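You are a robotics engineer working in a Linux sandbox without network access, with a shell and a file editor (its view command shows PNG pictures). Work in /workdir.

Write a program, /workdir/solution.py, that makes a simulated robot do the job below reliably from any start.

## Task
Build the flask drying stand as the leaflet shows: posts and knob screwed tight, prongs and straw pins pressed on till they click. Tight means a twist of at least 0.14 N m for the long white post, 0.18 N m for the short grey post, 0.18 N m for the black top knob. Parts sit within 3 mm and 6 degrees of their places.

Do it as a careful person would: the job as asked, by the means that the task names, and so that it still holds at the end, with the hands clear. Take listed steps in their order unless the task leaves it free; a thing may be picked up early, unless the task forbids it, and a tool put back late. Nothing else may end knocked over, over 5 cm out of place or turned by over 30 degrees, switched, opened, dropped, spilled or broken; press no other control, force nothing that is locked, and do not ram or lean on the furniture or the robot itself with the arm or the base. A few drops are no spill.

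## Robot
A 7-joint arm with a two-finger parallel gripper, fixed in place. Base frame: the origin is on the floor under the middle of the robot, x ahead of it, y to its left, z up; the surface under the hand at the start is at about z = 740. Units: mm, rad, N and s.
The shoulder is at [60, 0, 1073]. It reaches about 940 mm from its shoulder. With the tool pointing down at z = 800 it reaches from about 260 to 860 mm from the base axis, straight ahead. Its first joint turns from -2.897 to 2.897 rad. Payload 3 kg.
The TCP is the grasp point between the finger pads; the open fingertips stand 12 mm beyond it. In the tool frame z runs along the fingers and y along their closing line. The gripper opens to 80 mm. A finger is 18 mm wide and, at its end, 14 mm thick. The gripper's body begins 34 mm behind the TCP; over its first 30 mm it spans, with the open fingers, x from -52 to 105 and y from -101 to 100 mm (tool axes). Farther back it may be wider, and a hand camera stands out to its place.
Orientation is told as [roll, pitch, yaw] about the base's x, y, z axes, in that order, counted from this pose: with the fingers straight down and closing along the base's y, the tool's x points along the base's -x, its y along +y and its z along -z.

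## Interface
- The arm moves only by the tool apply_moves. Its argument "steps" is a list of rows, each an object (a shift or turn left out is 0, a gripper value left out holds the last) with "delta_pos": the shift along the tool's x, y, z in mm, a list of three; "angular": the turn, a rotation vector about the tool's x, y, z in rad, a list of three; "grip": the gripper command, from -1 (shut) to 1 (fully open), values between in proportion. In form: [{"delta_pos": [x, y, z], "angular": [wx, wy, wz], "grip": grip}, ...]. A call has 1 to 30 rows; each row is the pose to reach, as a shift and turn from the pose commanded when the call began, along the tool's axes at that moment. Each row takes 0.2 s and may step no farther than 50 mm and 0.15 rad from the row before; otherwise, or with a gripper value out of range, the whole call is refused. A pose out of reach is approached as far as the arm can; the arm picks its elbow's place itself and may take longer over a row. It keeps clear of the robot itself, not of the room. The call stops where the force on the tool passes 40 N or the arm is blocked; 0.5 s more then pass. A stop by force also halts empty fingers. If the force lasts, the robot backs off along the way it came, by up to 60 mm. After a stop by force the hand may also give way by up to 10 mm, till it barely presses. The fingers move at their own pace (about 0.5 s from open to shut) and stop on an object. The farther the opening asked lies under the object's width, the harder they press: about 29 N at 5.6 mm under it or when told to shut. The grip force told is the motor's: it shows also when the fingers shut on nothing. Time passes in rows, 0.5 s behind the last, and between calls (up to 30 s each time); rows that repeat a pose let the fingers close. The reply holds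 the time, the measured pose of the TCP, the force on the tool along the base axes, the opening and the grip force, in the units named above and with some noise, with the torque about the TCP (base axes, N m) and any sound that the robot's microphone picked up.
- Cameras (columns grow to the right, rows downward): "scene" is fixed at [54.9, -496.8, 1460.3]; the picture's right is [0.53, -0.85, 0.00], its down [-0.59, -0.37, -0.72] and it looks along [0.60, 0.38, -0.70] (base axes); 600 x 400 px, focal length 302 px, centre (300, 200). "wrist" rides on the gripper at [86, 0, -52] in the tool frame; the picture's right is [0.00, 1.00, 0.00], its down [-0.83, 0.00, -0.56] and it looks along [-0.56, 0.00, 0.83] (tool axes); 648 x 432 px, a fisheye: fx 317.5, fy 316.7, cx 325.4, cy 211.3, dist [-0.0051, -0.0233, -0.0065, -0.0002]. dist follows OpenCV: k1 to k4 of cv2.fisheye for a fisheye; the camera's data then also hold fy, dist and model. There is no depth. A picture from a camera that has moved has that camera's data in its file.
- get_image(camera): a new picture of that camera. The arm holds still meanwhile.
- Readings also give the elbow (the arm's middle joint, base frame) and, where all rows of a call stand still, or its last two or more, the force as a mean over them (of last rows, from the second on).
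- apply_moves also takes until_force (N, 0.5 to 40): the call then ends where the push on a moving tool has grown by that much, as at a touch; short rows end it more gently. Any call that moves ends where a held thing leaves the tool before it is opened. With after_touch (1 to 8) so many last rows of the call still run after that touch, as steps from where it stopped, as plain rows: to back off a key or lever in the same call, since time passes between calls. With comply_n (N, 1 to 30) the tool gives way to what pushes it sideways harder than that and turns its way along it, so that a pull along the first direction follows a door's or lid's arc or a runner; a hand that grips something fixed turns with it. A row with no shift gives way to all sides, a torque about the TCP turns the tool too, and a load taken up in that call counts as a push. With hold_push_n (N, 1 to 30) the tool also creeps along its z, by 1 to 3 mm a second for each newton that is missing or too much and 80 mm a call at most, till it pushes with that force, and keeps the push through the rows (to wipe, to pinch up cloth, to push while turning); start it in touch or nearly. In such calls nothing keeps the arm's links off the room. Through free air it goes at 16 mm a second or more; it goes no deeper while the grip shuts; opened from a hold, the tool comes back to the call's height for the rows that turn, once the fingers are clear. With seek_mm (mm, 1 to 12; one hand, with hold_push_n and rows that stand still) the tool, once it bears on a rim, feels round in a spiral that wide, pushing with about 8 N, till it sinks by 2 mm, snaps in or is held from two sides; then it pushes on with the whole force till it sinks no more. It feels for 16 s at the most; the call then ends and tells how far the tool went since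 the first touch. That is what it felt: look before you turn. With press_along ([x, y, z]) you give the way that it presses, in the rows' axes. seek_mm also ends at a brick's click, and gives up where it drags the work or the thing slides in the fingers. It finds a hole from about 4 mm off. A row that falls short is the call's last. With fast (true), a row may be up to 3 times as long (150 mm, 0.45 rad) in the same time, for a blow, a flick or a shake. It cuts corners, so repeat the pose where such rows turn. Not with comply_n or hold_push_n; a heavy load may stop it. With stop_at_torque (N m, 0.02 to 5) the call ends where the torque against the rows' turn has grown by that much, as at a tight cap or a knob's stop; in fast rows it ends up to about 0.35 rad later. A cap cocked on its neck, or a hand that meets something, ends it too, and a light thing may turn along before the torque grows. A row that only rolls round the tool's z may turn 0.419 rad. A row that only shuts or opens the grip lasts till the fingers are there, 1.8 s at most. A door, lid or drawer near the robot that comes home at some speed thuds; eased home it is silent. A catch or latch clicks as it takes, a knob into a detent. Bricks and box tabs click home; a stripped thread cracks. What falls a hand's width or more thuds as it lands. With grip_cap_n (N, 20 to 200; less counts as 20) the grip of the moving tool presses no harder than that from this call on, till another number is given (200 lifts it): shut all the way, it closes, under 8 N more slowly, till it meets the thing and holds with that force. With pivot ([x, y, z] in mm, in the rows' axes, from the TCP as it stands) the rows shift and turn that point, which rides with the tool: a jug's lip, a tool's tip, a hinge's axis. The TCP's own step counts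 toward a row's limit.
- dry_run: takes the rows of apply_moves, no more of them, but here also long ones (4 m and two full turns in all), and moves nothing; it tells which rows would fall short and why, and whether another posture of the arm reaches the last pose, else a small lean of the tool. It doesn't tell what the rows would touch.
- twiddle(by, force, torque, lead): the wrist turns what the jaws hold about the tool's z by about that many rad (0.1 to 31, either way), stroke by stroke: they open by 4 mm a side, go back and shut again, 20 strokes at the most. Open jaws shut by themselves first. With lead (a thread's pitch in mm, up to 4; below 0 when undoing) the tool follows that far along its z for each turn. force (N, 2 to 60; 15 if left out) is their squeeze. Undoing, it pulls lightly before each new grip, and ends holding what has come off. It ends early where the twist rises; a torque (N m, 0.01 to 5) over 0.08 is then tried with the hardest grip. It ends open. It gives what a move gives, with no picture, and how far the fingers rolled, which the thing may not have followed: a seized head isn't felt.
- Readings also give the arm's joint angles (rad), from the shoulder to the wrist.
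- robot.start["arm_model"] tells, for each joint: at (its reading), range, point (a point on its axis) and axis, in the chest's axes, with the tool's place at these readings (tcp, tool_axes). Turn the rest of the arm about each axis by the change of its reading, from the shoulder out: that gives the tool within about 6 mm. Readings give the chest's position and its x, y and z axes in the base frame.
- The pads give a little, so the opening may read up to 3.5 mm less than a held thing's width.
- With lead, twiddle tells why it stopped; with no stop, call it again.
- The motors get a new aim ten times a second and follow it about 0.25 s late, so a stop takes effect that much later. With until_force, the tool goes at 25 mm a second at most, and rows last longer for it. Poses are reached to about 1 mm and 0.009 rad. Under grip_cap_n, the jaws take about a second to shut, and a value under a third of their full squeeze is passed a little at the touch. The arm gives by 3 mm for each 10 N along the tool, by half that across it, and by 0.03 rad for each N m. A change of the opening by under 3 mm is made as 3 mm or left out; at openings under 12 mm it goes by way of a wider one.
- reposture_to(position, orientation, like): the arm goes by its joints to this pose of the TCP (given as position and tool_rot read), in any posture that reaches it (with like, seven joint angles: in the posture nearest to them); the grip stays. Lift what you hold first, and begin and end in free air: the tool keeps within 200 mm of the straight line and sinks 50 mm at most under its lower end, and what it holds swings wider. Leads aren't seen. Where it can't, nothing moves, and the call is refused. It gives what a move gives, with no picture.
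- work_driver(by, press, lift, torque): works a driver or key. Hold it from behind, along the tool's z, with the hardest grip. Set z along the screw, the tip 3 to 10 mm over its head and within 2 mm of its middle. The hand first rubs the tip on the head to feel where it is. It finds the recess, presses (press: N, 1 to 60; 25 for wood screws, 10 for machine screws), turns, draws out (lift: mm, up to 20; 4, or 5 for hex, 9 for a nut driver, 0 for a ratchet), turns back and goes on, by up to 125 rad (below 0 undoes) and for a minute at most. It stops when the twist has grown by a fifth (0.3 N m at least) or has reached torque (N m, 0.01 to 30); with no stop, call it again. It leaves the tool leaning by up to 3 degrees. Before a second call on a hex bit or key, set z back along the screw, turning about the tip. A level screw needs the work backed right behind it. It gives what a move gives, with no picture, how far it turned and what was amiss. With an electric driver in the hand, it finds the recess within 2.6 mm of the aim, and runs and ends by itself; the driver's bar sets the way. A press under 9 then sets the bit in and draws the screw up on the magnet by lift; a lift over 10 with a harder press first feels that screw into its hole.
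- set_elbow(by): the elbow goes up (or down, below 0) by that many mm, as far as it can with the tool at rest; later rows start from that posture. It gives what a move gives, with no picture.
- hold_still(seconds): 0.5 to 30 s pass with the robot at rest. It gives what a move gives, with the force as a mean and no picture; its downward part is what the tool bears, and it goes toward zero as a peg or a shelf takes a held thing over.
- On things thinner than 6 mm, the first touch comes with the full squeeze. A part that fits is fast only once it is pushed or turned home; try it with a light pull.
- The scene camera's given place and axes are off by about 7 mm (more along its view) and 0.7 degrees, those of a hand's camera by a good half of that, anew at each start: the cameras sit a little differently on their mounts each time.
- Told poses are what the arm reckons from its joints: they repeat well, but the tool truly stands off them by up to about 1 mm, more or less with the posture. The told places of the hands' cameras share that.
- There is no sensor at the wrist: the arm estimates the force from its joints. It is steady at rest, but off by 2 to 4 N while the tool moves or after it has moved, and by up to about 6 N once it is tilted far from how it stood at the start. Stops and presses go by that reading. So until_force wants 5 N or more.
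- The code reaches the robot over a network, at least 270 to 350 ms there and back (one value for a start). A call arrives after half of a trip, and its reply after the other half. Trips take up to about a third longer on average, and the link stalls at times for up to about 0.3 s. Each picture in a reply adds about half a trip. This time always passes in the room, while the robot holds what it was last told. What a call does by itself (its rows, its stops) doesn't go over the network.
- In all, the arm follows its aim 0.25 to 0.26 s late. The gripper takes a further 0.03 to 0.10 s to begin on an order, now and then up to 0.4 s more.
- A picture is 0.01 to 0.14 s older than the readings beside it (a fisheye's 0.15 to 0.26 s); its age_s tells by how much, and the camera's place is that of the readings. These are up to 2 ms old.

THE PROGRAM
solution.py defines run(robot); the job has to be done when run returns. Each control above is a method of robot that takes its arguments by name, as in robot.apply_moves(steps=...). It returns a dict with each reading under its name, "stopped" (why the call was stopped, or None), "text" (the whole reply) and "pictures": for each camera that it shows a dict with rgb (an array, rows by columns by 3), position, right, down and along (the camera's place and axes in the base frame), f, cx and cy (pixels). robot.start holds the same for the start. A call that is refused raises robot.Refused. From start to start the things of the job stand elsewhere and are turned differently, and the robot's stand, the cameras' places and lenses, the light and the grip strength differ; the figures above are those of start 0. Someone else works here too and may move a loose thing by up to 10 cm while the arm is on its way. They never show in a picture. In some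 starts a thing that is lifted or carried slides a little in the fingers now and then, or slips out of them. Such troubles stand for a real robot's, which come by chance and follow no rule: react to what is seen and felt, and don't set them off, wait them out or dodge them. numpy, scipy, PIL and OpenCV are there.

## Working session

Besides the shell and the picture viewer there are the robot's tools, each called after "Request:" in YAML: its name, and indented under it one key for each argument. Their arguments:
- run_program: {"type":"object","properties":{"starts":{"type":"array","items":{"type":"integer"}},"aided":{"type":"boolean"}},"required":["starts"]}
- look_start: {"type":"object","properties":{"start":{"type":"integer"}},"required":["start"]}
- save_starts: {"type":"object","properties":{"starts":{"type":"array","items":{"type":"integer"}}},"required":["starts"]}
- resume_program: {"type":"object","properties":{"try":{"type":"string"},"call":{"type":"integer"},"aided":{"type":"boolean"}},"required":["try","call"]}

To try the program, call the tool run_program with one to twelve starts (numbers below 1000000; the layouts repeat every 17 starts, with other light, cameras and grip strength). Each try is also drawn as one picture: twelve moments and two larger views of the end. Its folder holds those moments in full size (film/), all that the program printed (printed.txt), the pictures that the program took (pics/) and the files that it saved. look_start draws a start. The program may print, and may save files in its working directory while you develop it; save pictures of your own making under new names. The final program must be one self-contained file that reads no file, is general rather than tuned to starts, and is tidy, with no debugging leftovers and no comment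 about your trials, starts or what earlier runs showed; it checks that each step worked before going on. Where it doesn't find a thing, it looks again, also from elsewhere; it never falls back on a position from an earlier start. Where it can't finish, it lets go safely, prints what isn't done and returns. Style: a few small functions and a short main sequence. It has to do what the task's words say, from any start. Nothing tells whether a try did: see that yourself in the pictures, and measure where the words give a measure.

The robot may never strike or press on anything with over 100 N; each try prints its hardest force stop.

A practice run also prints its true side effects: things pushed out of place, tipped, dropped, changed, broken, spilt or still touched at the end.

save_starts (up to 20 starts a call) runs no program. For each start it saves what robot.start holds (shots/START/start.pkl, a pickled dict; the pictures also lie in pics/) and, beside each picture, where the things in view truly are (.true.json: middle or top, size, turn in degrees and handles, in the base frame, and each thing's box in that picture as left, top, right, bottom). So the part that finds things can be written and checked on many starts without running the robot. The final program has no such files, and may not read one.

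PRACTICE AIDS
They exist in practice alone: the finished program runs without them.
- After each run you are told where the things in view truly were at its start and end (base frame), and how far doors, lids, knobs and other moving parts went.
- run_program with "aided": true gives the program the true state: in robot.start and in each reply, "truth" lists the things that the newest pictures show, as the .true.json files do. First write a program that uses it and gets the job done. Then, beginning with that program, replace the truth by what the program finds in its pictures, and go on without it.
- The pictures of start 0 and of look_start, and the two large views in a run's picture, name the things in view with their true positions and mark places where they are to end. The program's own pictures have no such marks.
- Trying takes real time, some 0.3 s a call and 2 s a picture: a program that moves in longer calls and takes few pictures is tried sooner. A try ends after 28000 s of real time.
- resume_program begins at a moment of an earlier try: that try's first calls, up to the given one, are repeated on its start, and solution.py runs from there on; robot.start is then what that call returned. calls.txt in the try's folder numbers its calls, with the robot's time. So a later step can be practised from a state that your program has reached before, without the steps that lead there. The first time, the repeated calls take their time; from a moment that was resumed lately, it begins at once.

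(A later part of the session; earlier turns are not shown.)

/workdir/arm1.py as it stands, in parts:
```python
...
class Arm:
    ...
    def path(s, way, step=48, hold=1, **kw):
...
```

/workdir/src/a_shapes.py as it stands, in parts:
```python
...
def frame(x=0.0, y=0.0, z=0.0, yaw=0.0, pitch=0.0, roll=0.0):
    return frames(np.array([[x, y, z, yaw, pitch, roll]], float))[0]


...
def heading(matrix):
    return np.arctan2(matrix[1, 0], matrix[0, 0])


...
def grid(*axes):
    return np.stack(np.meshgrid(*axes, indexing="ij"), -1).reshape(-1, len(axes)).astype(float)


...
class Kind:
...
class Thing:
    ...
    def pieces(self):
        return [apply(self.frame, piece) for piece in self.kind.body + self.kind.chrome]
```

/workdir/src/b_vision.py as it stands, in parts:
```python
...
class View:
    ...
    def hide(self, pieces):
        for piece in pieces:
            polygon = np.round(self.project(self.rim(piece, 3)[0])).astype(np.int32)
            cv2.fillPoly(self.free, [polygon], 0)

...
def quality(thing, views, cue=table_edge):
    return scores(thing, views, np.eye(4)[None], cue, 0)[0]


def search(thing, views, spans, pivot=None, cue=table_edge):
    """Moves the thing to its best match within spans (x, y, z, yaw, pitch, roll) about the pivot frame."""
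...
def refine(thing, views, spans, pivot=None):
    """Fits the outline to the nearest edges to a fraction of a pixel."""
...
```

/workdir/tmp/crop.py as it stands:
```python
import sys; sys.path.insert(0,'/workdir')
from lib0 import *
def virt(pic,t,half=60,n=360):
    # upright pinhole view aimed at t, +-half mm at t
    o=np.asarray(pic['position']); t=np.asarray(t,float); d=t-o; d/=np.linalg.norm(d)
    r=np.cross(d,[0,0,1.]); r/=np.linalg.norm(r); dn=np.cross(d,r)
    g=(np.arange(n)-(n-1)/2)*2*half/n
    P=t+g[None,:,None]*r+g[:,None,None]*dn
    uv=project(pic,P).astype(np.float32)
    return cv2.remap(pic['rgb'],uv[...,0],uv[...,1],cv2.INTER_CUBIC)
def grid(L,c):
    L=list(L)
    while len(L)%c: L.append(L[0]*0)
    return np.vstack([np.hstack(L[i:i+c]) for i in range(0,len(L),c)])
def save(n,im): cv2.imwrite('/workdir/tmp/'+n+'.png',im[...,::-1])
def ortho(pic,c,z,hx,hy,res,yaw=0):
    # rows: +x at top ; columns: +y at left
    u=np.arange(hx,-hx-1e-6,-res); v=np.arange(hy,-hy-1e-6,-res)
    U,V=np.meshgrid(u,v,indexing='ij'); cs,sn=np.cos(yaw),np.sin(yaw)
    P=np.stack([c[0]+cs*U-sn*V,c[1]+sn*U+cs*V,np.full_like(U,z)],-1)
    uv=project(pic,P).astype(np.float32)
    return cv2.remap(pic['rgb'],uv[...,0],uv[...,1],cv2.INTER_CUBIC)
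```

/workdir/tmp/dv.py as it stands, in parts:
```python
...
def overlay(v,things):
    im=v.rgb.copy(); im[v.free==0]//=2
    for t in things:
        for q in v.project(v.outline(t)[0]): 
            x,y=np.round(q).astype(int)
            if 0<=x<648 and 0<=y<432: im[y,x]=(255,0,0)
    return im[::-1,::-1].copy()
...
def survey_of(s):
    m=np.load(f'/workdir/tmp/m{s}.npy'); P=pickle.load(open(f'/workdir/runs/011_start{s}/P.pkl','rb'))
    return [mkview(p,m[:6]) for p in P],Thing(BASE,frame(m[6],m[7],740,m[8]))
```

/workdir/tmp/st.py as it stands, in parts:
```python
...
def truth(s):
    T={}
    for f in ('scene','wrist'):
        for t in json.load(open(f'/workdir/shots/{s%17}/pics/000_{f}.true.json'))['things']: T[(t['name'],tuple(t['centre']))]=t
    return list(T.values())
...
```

View /workdir/start0/pics/000_scene.png

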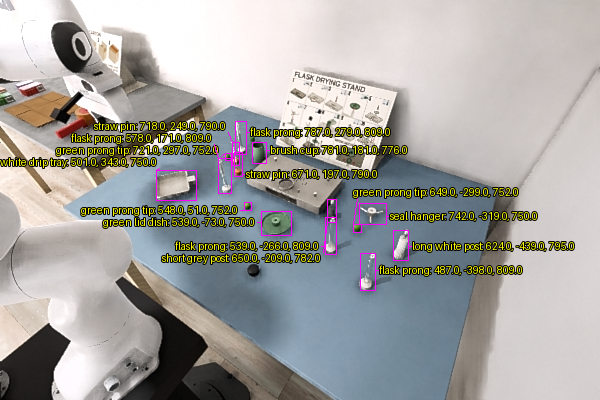

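View /workdir/tmp/b.png

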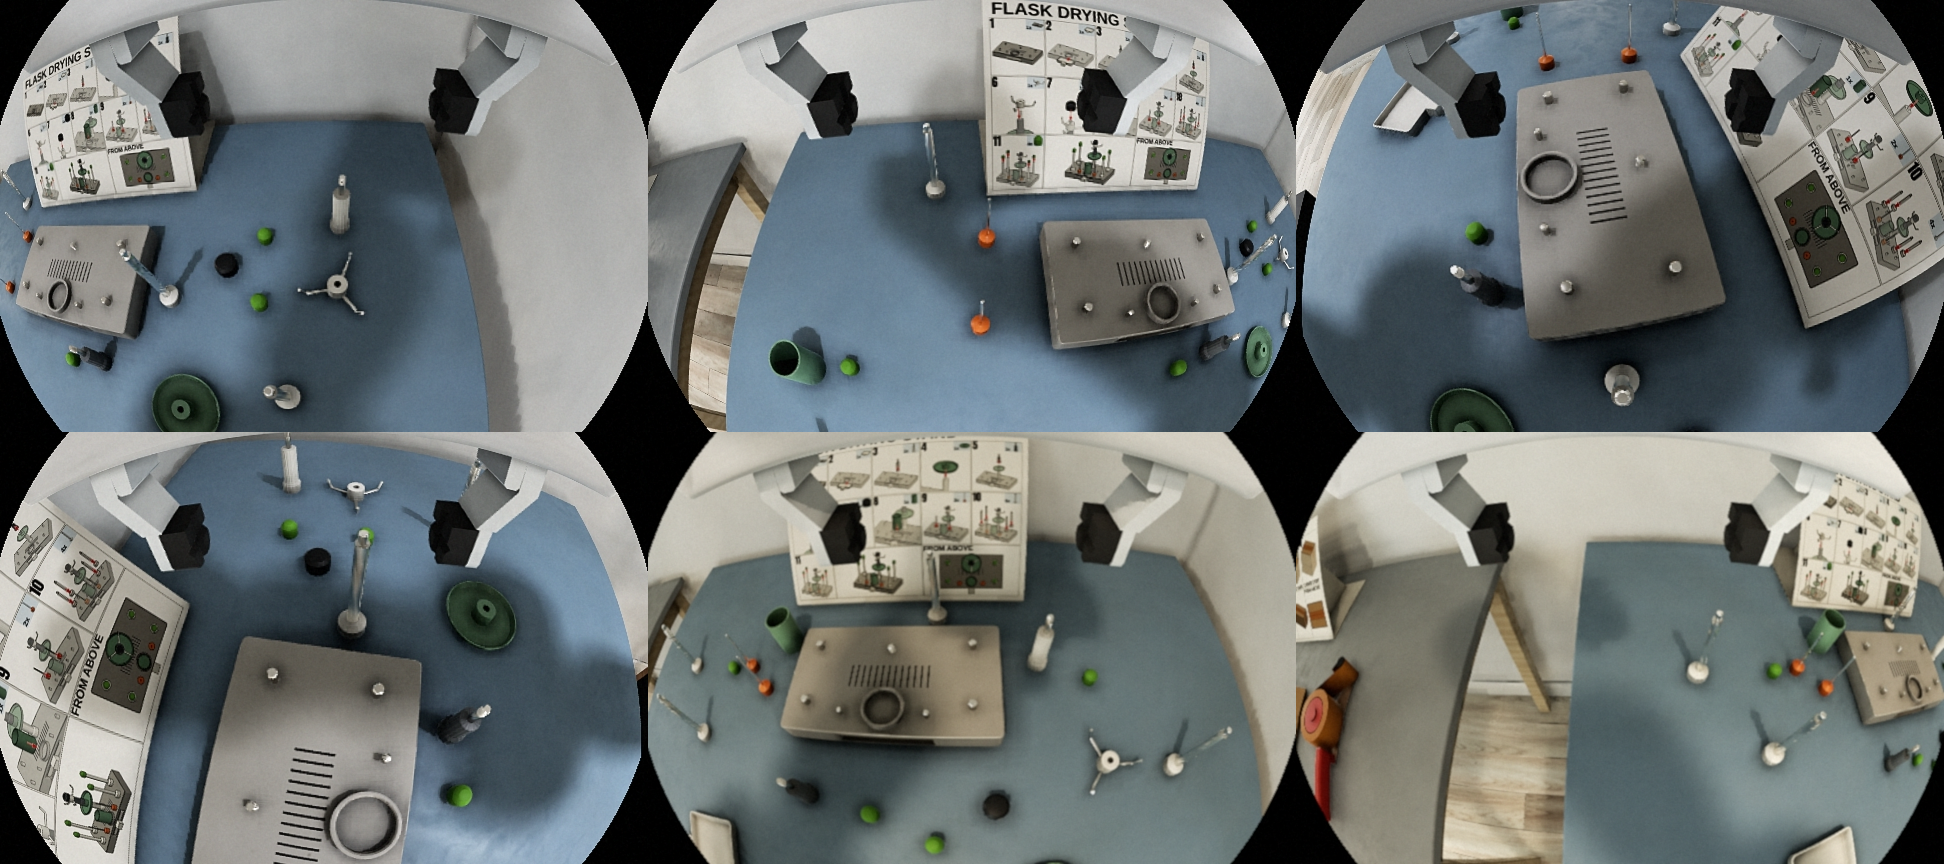

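```bash
cd /workdir/tmp && cat > t6.py <<'E'
from dv import *
def leaf(W,tx,tz): return Kind('leaf','light',[np.vstack([grid((0,),(-W,W),(0,)),grid((tx,),(-W,W),(tz,)),grid((tx+0.1,),(-W,W),(tz-1,))])],period=2*np.pi)
L=[]
for s in (1,4,6,10):
    V,B=survey_of(s)
    for v in V: v.hide(B.pieces())
    best=None
    for tx in (40,70,100,130):
      for W in (200,205,210,215):
        t=Thing(leaf(W,tx*0.4,280*0.4),B.frame@frame(145,0,0)); search(t,V[:6],(50,60,0,0.25,0,0)); q=quality(t,V[:6],any_edge)
        if best is None or q>best[0]: best=(q,tx,W,t)
    print(s,best[:3],best[3].at-B.at,np.degrees(heading(best[3].frame)))
    t=best[3]; t.kind=leaf(best[2],best[1],280)
    L+=[overlay(V[i],[t]) for i in (1,3,5)]
save('a',tile(L,3))
E
python t6.py
```

```text
1 (np.float64(0.7463819437691055), 130, 215) [168.61  14.56   0.  ] 3.049087249334022
4 (np.float64(0.6702631827049441), 130, 210) [117.22  43.71   0.  ] -0.9540454674297801
6 (np.float64(0.7527068240969218), 130, 210) [143.61  58.21   0.  ] -9.684821779068457
10 (np.float64(0.786678608088073), 130, 210) [165.83   9.61   0.  ] 0.19982190518958637
```

View /workdir/tmp/a.png

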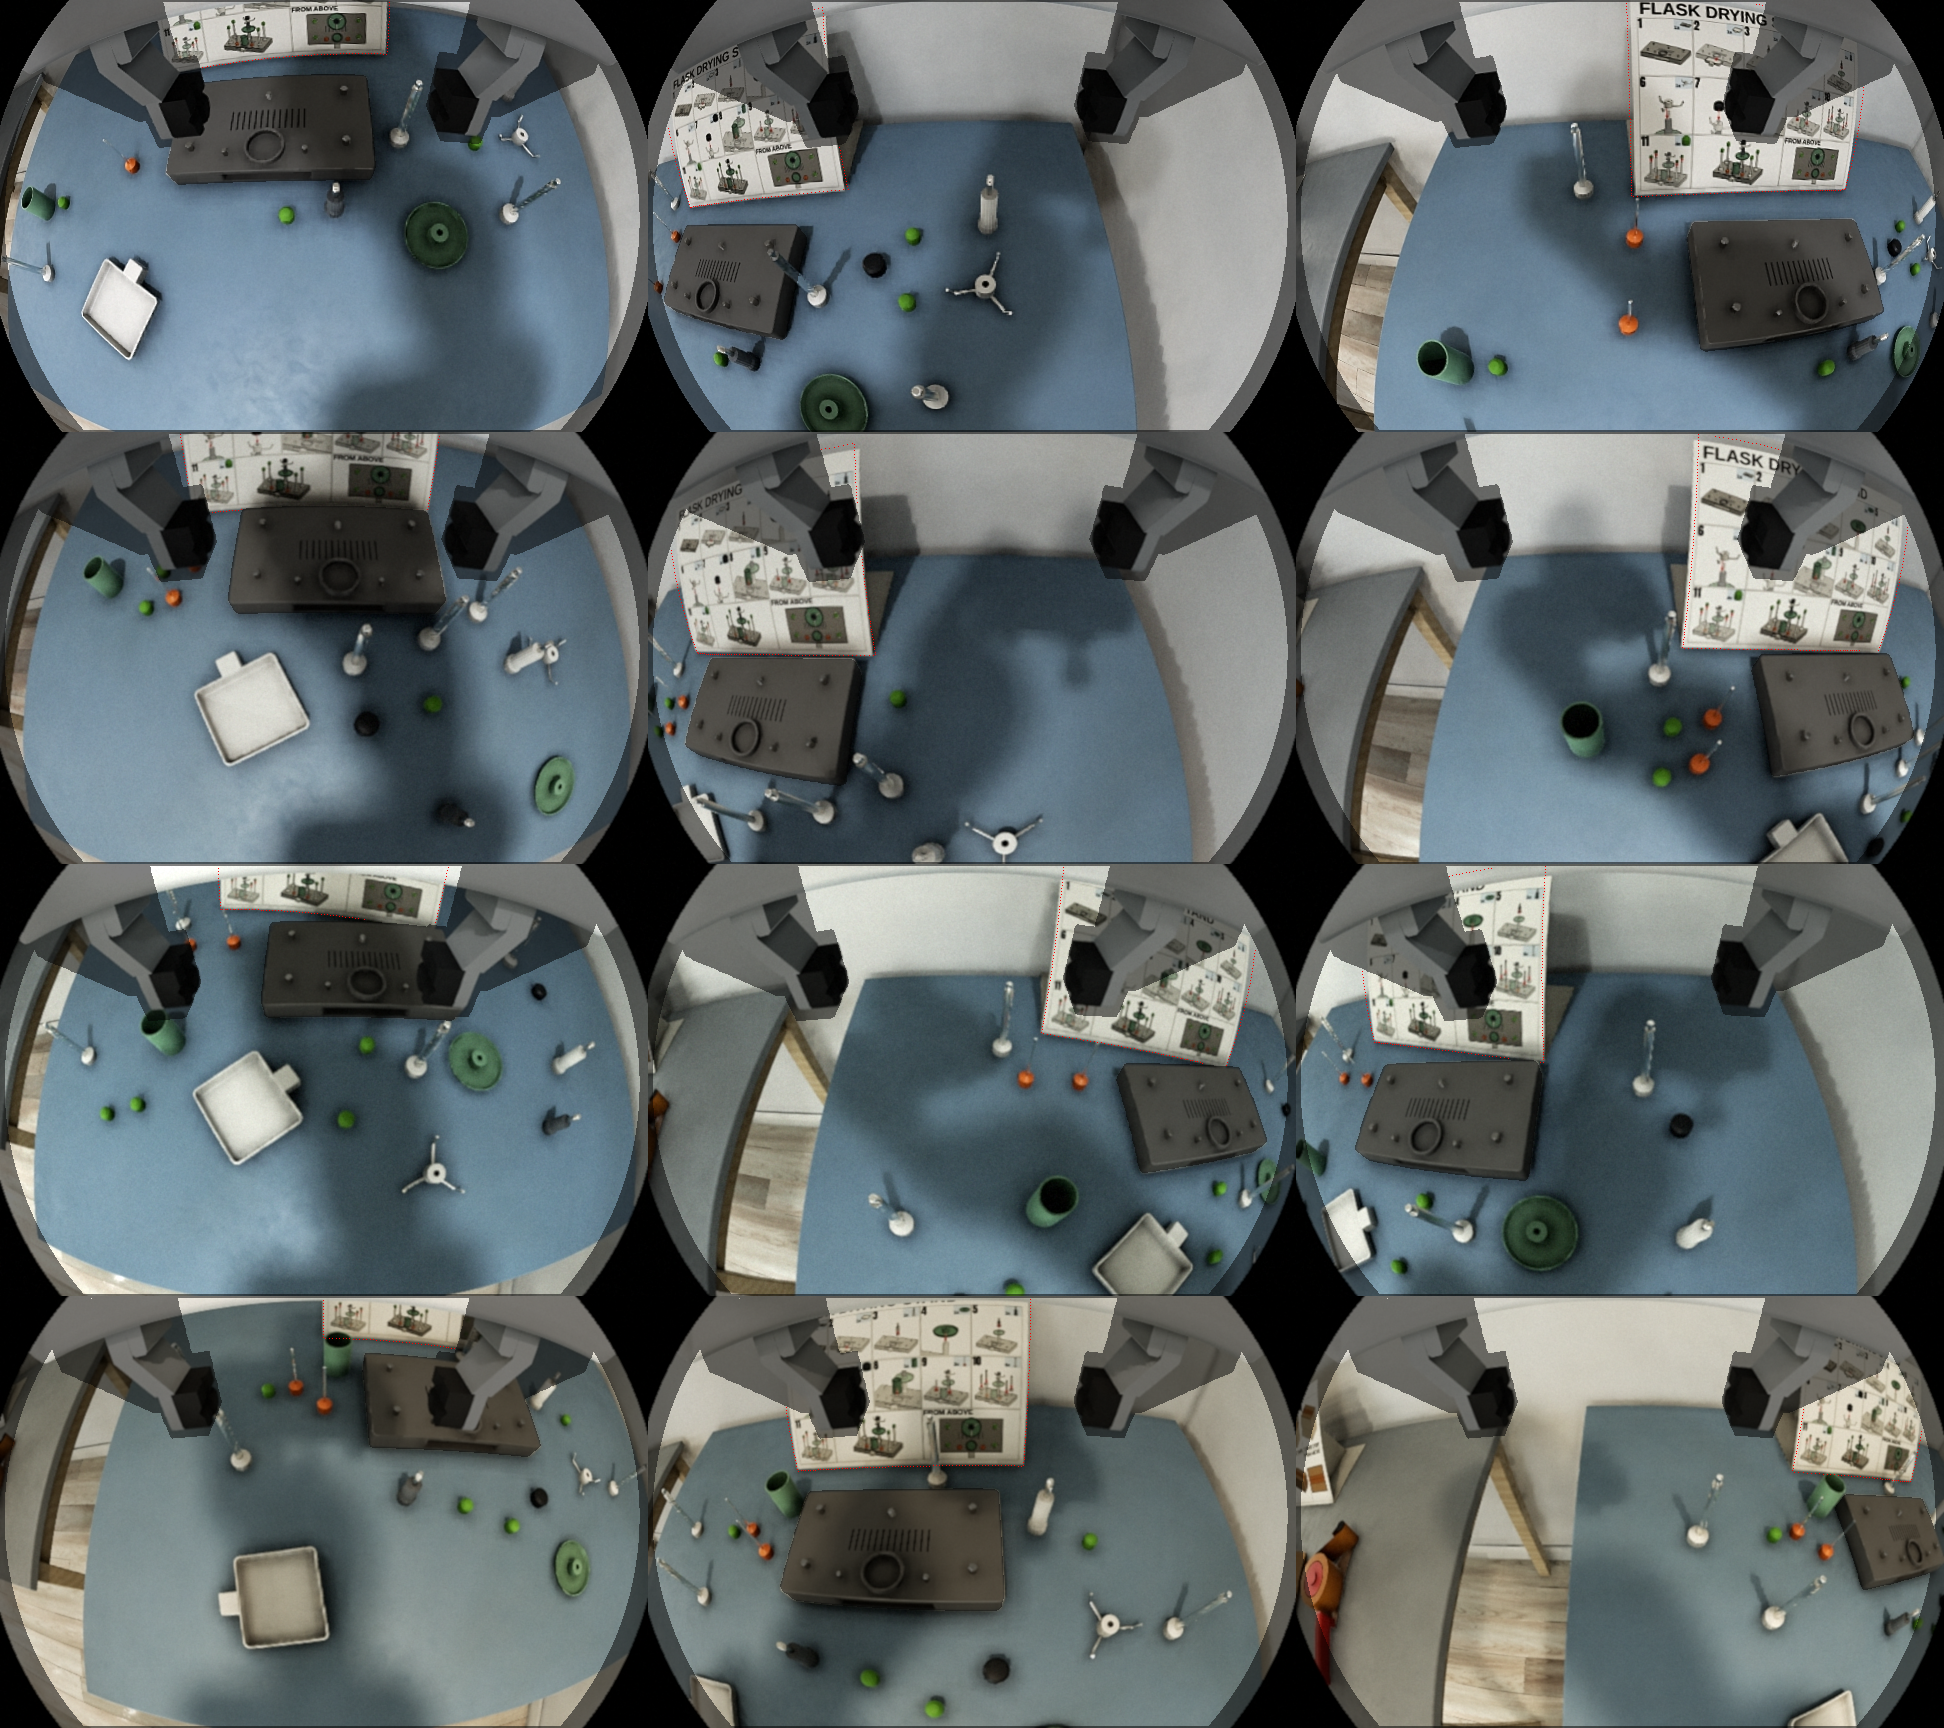

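```bash
cd /workdir/tmp && cat > t6.py <<'E'
from dv import *
def leaf(W,tx,tz): return Kind('leaf','light',[np.vstack([grid((0,),(-W,W),(0,)),grid((tx,),(-W,W),(tz,)),grid((tx+0.1,),(-W,W),(tz-1,))])],period=2*np.pi)
L=[]
for s in (1,4,6,10,2,3):
    V,B=survey_of(s)
    for v in V: v.hide(B.pieces())
    t=Thing(leaf(211,45,110),B.frame@frame(145,20,0)); search(t,V[:6],(50,70,0,0.25,0,0)); refine(t,V,(3,3,0,.02,0,0))
    res=[]
    for tx in range(80,140,5):
      for tz in range(260,310,4):
       for W in (209,211,213):
        u=Thing(leaf(W,tx,tz),t.frame); res.append((quality(u,V,any_edge).round(3),tx,tz,W))
    res.sort(reverse=True); print(s,t.at-B.at,np.degrees(heading(t.frame)).round(1),res[:4])
    t.kind=leaf(res[0][3],res[0][1],res[0][2])
    L+=[overlay(V[i],[t]) for i in (3,4,5)]
save('a',tile(L[:9],3))
E
python t6.py
```

```text
1 [168.89  14.9    0.  ] 2.8 [(np.float64(0.916), 135, 268, 211), (np.float64(0.91), 135, 264, 211), (np.float64(0.903), 135, 260, 211), (np.float64(0.901), 135, 272, 211)]
4 [118.7   46.47   0.  ] -1.6 [(np.float64(0.882), 135, 268, 211), (np.float64(0.881), 135, 260, 211), (np.float64(0.874), 135, 264, 211), (np.float64(0.872), 135, 268, 213)]
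6 [147.49  58.3    0.  ] -9.7 [(np.float64(0.858), 135, 292, 213), (np.float64(0.858), 135, 288, 213), (np.float64(0.857), 135, 296, 213), (np.float64(0.856), 135, 280, 213)]
10 [170.58  10.13   0.  ] -0.1 [(np.float64(0.863), 135, 276, 211), (np.float64(0.863), 135, 264, 211), (np.float64(0.862), 135, 280, 211), (np.float64(0.862), 135, 260, 211)]
2 [179.31   1.58   0.  ] 0.4 [(np.float64(0.886), 135, 268, 211), (np.float64(0.881), 135, 260, 211), (np.float64(0.879), 135, 264, 211), (np.float64(0.874), 135, 276, 211)]
3 [173.63 -24.45   0.  ] -0.9 [(np.float64(0.903), 135, 268, 211), (np.float64(0.897), 135, 268, 213), (np.float64(0.886), 135, 292, 211), (np.float64(0.886), 135, 288, 211)]
```

View /workdir/tmp/a.png

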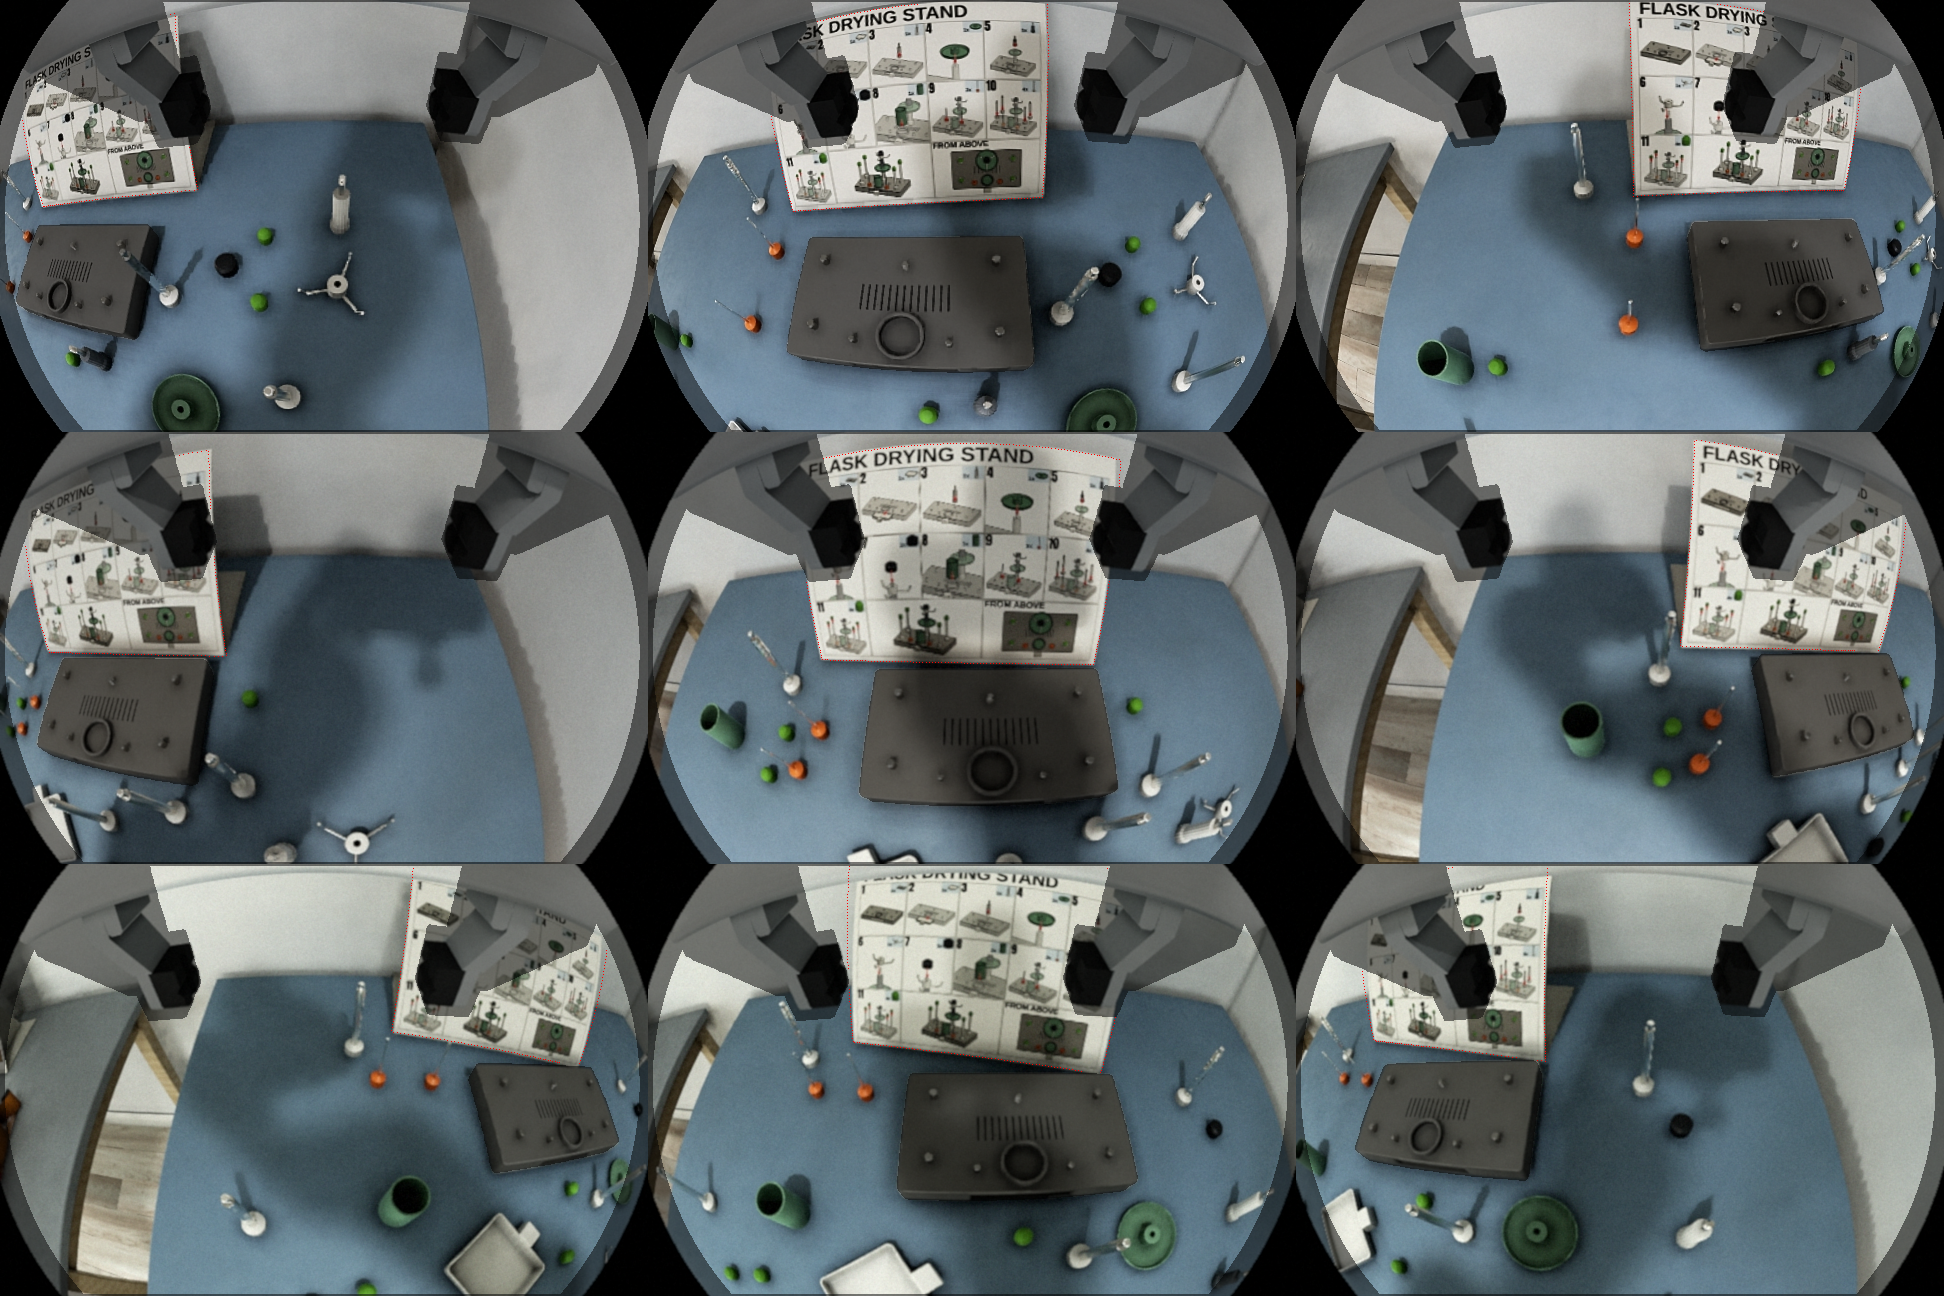

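```bash
cd /workdir && for d in runs/006* runs/007* runs/008* runs/009* runs/010*; do echo == $d; ls $d | tr '\n' ' '; grep -c . $d/printed.txt; grep -i -n "tray" $d/printed.txt | head -20; done; python - <<'E'
import pickle,sys
sys.path.insert(0,'tmp')
from dv import *
st=pickle.load(open('shots/0/start.pkl','rb')); print(st.keys()); print(st['arm_model'])
V,B=survey_of(1)
for v in V: 
    T=v.tool@FINGERS_DOWN; print(T[:3,3]-B.at*[1,1,0],Rotation.from_matrix(T[:3,:3]).as_euler('ZYX'))
for s in range(1,13):
    V,B=survey_of(s); c=np.array([t['centre'] for t in truth(s)]); print(s,B.at, (c-B.at).min(0),(c-B.at).max(0))
for s in range(19):
    st=pickle.load(open(f'shots/{s}/start.pkl','rb')); print(s,st.get('position'),st.get('tool_rot'),st.get('joint angles'))
E
```

```text
== runs/006_start0
calls.txt film film.png pics printed.txt solution.py 39
== runs/007_start0
calls.txt film film.png pics printed.txt solution.py 56
== runs/008_start0
calls.txt film film.png pics printed.txt solution.py 70
== runs/009_start0
calls.txt film film.png pics printed.txt solution.py 59
8:   TRUTH white drip tray [500.0, 343.0, 910.0] 53.0 0 [900.0, 920.0]
9:   TRUTH white drip tray [562.0, -20.0, 760.0] -91.0 0 [749.0, 770.0]
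11:   TRUTH white drip tray [602.0, -20.0, 760.0] -90.0 0 [749.0, 770.0]
14:   TRUTH white drip tray [684.0, -21.0, 760.0] -90.0 1 [749.0, 771.0]
16:   TRUTH white drip tray [684.0, -21.0, 758.0] -90.0 0 [748.0, 768.0]
== runs/010_start0
calls.txt film film.png pics printed.txt solution.py 54
dict_keys(['stopped', 'text', 'time', 'position', 'tool_rot', 'force', 'wrist_torque', 'grip_width', 'grasp_force', 'joint angles', 'elbow', 'chest position', 'chest axes', 'pictures', 'arm_model'])
{'at': [0.76934, -0.32149, 0.00052, 2.42932, 0.00017, 1.03411, 0.76917], 'range': [[-2.86234, 2.86234], [-1.72788, 1.72788], [-2.86234, 2.86234], [0.10472, 3.03687], [-2.86234, 2.86234], [-0.57596, 3.12414], [-3.64774, 2.07694]], 'point': [[60.0, 0.0, 0.0], [60.0, 0.0, 0.0], [-11.7, -69.5, 299.8], [44.5, -15.0, 325.9], [311.7, 244.1, 200.3], [311.7, 244.1, 200.3], [374.8, 305.3, 93.2]], 'axis': [[0.0, 0.0, 1.0], [-0.6957, 0.7183, 0.0], [-0.227, -0.2198, 0.9488], [-0.6961, 0.7179, -0.0002], [0.6169, 0.598, -0.5117], [-0.6961, 0.718, -0.0001], [-0.0003, -0.0004, -1.0]], 'slides': [False, False, False, False, False, False, False], 'tcp': [374.8, 305.2, -6.8], 'tool_axes': [[-1.0, -0.0008, 0.0003], [-0.0008, 1.0, -0.0004], [-0.0003, -0.0004, -1.0]]}
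[-224.56  250.22 1080.53] [-0.   0.3 -0. ]
[-203.71  -79.9  1081.29] [0.01 0.3  0.  ]
[-225.02 -409.31 1082.67] [-0.    0.3  -0.01]
[ -64.   -409.9  1080.36] [ 0. -0.  0.]
[ -43.96  -80.13 1080.56] [-0.   -0.01 -0.  ]
[ -64.18  250.47 1080.63] [-0. -0. -0.]
[-72.15 -99.96 969.26] [ 0.01 -0.21 -0.  ]
[   0.29 -100.1   971.55] [1.4  0.15 0.  ]
[  0.37 -98.32 972.46] [-1.4   0.15  0.  ]
[ 34.86 -99.97 921.78] [-0.    0.3  -0.01]
1 [724.6   80.68 740.  ] [-271.6  -434.68   10.  ] [169.4  460.32  69.  ]
2 [723.83  80.63 740.  ] [-247.83 -471.63   10.  ] [173.17 433.37  69.  ]
3 [725.13 -19.05 740.  ] [-320.13 -396.95   10.  ] [158.87 487.05  69.  ]
4 [725.06 -20.03 740.  ] [-369.06 -356.97   10.  ] [ 71.94 393.03  69.  ]
5 [ 725.27 -119.79  740.  ] [-306.27 -494.21   10.  ] [121.73 391.79  69.  ]
6 [774.95 -70.74 740.  ] [-306.95 -349.26   10.  ] [141.05 475.74  69.  ]
7 [ 724.63 -120.43  740.  ] [-315.63 -390.57   10.  ] [216.37 411.43  69.  ]
8 [724.56  79.54 740.  ] [-292.56 -488.54   10.  ] [190.44 378.46  69.  ]
9 [ 725.15 -119.82  740.  ] [-294.15 -444.18   10.  ] [137.85 430.82  69.  ]
10 [ 773.88 -219.49  740.  ] [-307.88 -398.51   10.  ] [132.12 436.49  69.  ]
11 [726.26 -18.7  740.  ] [-247.26 -510.3    10.  ] [132.74 380.7   69.  ]
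12 [724.42  80.59 740.  ] [-344.42 -380.59   10.  ] [140.58 322.41  69.  ]
0 [374.8, 305.4, 1066.1] [0.0, 0.0, 0.002] [0.77, -0.321, 0.0, 2.429, 0.0, 1.035, 0.77]
1 [461.0, 169.3, 1038.7] [0.0, 0.0, 0.0] [0.394, -0.3, 0.003, 2.484, 0.002, 0.956, 0.398]
2 [402.5, -190.3, 1073.9] [0.0, 0.0, 0.0] [-0.356, -0.485, -0.141, 2.546, -0.073, 1.077, -0.447]
3 [390.4, 288.1, 1049.7] [0.0, 0.0, 0.0] [0.717, -0.304, 0.0, 2.457, 0.0, 0.988, 0.717]
4 [387.0, 137.3, 1065.2] [-0.001, 0.0, 0.002] [0.473, -0.604, -0.072, 2.662, -0.047, 1.082, 0.435]
5 [432.8, 130.5, 1066.0] [0.0, 0.0, 0.0] [0.302, -0.463, 0.033, 2.553, 0.017, 1.051, 0.323]
6 [530.5, -28.9, 1085.0] [-0.002, -0.003, 0.002] [-0.038, -0.239, -0.021, 2.3, -0.007, 1.077, -0.058]
7 [370.7, -48.2, 1097.2] [0.0, 0.004, 0.002] [0.028, -0.785, -0.157, 2.69, -0.117, 1.237, -0.047]
8 [409.2, -46.0, 1042.8] [0.0, 0.0, 0.0] [-0.119, -0.585, -0.012, 2.71, -0.009, 1.016, -0.124]
9 [399.1, 96.6, 1088.0] [0.0, 0.0, 0.0] [0.272, -0.63, 0.005, 2.623, 0.003, 1.148, 0.276]
10 [424.2, 182.9, 1022.8] [0.0, 0.0, 0.0] [0.459, -0.365, 0.005, 2.588, 0.003, 0.918, 0.463]
11 [487.2, -3.2, 999.5] [0.0, -0.002, 0.003] [0.003, -0.265, -0.012, 2.562, -0.005, 0.843, -0.007]
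12 [394.8, 282.1, 1030.8] [-0.002, 0.0, 0.0] [0.695, -0.279, 0.005, 2.487, 0.0, 0.935, 0.7]
13 [380.1, -6.1, 1098.4] [0.0, 0.0, 0.0] [0.122, -0.763, -0.122, 2.676, -0.091, 1.225, 0.065]
14 [414.7, -204.9, 1034.6] [0.0, 0.0, 0.0] [0.044, -0.438, -0.55, 2.557, -0.269, 0.983, -0.311]
15 [394.8, 252.0, 1024.5] [0.0, 0.002, 0.0] [0.644, -0.33, 0.0, 2.552, 0.002, 0.92, 0.644]
16 [361.8, 143.6, 1034.6] [0.002, 0.002, -0.002] [0.436, -0.642, 0.007, 2.772, 0.009, 1.012, 0.438]
17 [398.1, 277.6, 1014.6] [0.0, 0.0, 0.0] [0.677, -0.258, 0.01, 2.51, 0.003, 0.89, 0.686]
18 [445.4, -22.4, 997.8] [0.0, 0.0, 0.0] [-0.047, -0.393, -0.01, 2.684, -0.005, 0.85, -0.052]
```

```bash
cd /workdir && cat runs/009_start0/printed.txt | cut -c1-220 | head -24; sed -n '/^def run/,$p' runs/009_start0/solution.py | head -40
```

```text
-- shut t 29.6 p [539.4, -72.7, 757.1] rot [-0.005, -0.004, -0.009] F [-0.2, 1.1, -1.3] w 24.8 j7 0.571 j3 -2.442
-- set t 38.0 p [380.7, -260.8, 756.8] rot [-0.004, -0.002, -0.005] F [-0.1, 0.9, -2.1] w 24.8 j7 0.19 j3 -2.367
      | stopped in row 3: the force on the tool changed by as much as was asked; the commanded pose now lies on the row's line, as far along as the tool got
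-- shut t 47.5 p [548.3, 51.0, 753.7] rot [-0.004, 0.003, -0.007] F [-0.3, -0.3, -1.0] w 19.7 j7 -0.511 j3 -0.59
-- set t 56.8 p [350.2, 120.7, 752.7] rot [0.002, 0.003, -0.004] F [0.4, 0.7, -1.5] w 19.7 j7 -0.595 j3 -0.229
      | stopped in row 3: the force on the tool changed by as much as was asked; the commanded pose now lies on the row's line, as far along as the tool got
-- shut t 69.0 p [545.5, 309.2, 756.9] rot [0.002, 0.002, 2.499] F [-0.2, -0.3, -1.0] w 29.4 j7 -1.201 j3 -2.143
   TRUTH white drip tray [500.0, 343.0, 910.0] 53.0 0 [900.0, 920.0]
   TRUTH white drip tray [562.0, -20.0, 760.0] -91.0 0 [749.0, 770.0]
-- in t 84.6 p [545.1, -19.5, 766.5] rot [-0.003, 0.005, -0.002] F [-2.5, 1.6, -2.0] w 29.4 j7 0.668 j3 -2.372
   TRUTH white drip tray [602.0, -20.0, 760.0] -90.0 0 [749.0, 770.0]
-- in t 89.7 p [627.8, -20.7, 766.1] rot [-0.005, 0.009, -0.005] F [0.9, 1.1, -2.3] w 29.4 j7 0.588 j3 -2.361
      | stopped in row 19: the force on the tool changed by as much as was asked; the commanded pose now lies on the row's line, as far along as the tool got
   TRUTH white drip tray [684.0, -21.0, 760.0] -90.0 1 [749.0, 771.0]
-- open t 91.5 p [627.4, -20.5, 766.2] rot [-0.003, 0.009, -0.003] F [0.4, 0.1, -1.7] w 46.4 j7 0.588 j3 -2.36
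   TRUTH white drip tray [684.0, -21.0, 758.0] -90.0 0 [748.0, 768.0]
-- shut t 102.2 p [624.7, -439.3, 819.1] rot [0.005, -0.002, 0.0] F [0.5, 1.4, -0.8] w 20.6 j7 -0.251 j3 -2.318
   TRUTH long white post [765.0, -21.0, 850.0] 20.0 0 [795.0, 905.0]
-- down t 111.8 p [764.7, -20.3, 869.1] rot [0.002, 0.0, 0.004] F [-0.3, 0.6, 0.0] w 20.6 j7 0.394 j3 -2.229
      | stopped in row 3: the force on the tool changed by as much as was asked; the commanded pose now lies on the row's line, as far along as the tool got
   TRUTH long white post [764.0, -21.0, 845.0] 20.0 1 [790.0, 900.0]
-- turn t 120.6 p [764.4, -20.0, 869.1] rot [0.0, 0.0, -1.412] F [-0.7, 1.2, -2.8] w 0.0 j7 1.735 j3 -2.402
   TRUTH long white post [708.0, -64.0, 790.0] -82.0 93 [767.0, 812.0]
-- turn t 130.3 p [765.2, -20.4, 869.4] rot [0.004, 0.0, -1.487] F [0.5, 0.8, -2.1] w 0.0 j7 1.831 j3 -2.358
def run(robot):
    a = Arm(robot)
    for y in (0,1.0,-0.6,2.2):
        a.go([330,-330,1130],RR(y)); robot.get_image(camera='scene')
    a.go([450,-200,1000],RR())
    pick(a,(539,-73),757,40,top=920); carry(a,np.array([380,-260,763]),top=920); show('set',touch(a,12)); a.grip(gw(40))
    pick(a,(548,51),754,36,top=920); carry(a,np.array([350,120,760]),top=920); show('set',touch(a,12)); a.grip(gw(40))
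    y=np.radians(53); d=np.array([-np.sin(y),np.cos(y)])
    pick(a,np.array([501,343])-56*d,757,46,yaw=y+np.pi/2,top=920)
    a.go(a.p+[0,0,160]); truth(a,'tray')
    x0=B[0]-85-123.5
    a.go([x0-10,B[1],920],RR(1.2)); carry(a,np.array([x0-10,B[1],757+10]),RR(),top=920); truth(a,'tray')
    show('in',a.rel([(-4*i,0,0) for i in range(1,11)],until_force=8)); truth(a,'tray')
    show('in',a.rel([(-5*i,0,0) for i in range(1,21)],until_force=10,comply_n=4)); truth(a,'tray')
    show('open',a.grip(gw(46))); a.go(a.p+[0,0,60]); truth(a,'tray')
    pick(a,(624,-439),819,40); carry(a,np.array([*S,790+79+5])); truth(a,'long')
    show('down',touch(a,22)); truth(a,'long')
    screw(a,'long',34,6)
    pick(a,(380,-260),757,40); carry(a,np.array([*S+[2,1],888+17+5])); truth(a,'dish')
    show('down',touch(a,40)); truth(a,'dish')
    show('seek',a.rel([(0,0,0)]*2,hold_push_n=8,seek_mm=5)); truth(a,'dish')
    show('down',touch(a,40)); truth(a,'dish')
    a.grip(gw(40))
    pick(a,(650,-209),793,40,yaw=-0.5); carry(a,np.array([*S,888+53+5]),RR(),top=1030); truth(a,'short')
    show('down',touch(a,22)); truth(a,'short')
    screw(a,'short',34,6)
    a.go(a.p+[0,0,80])
```

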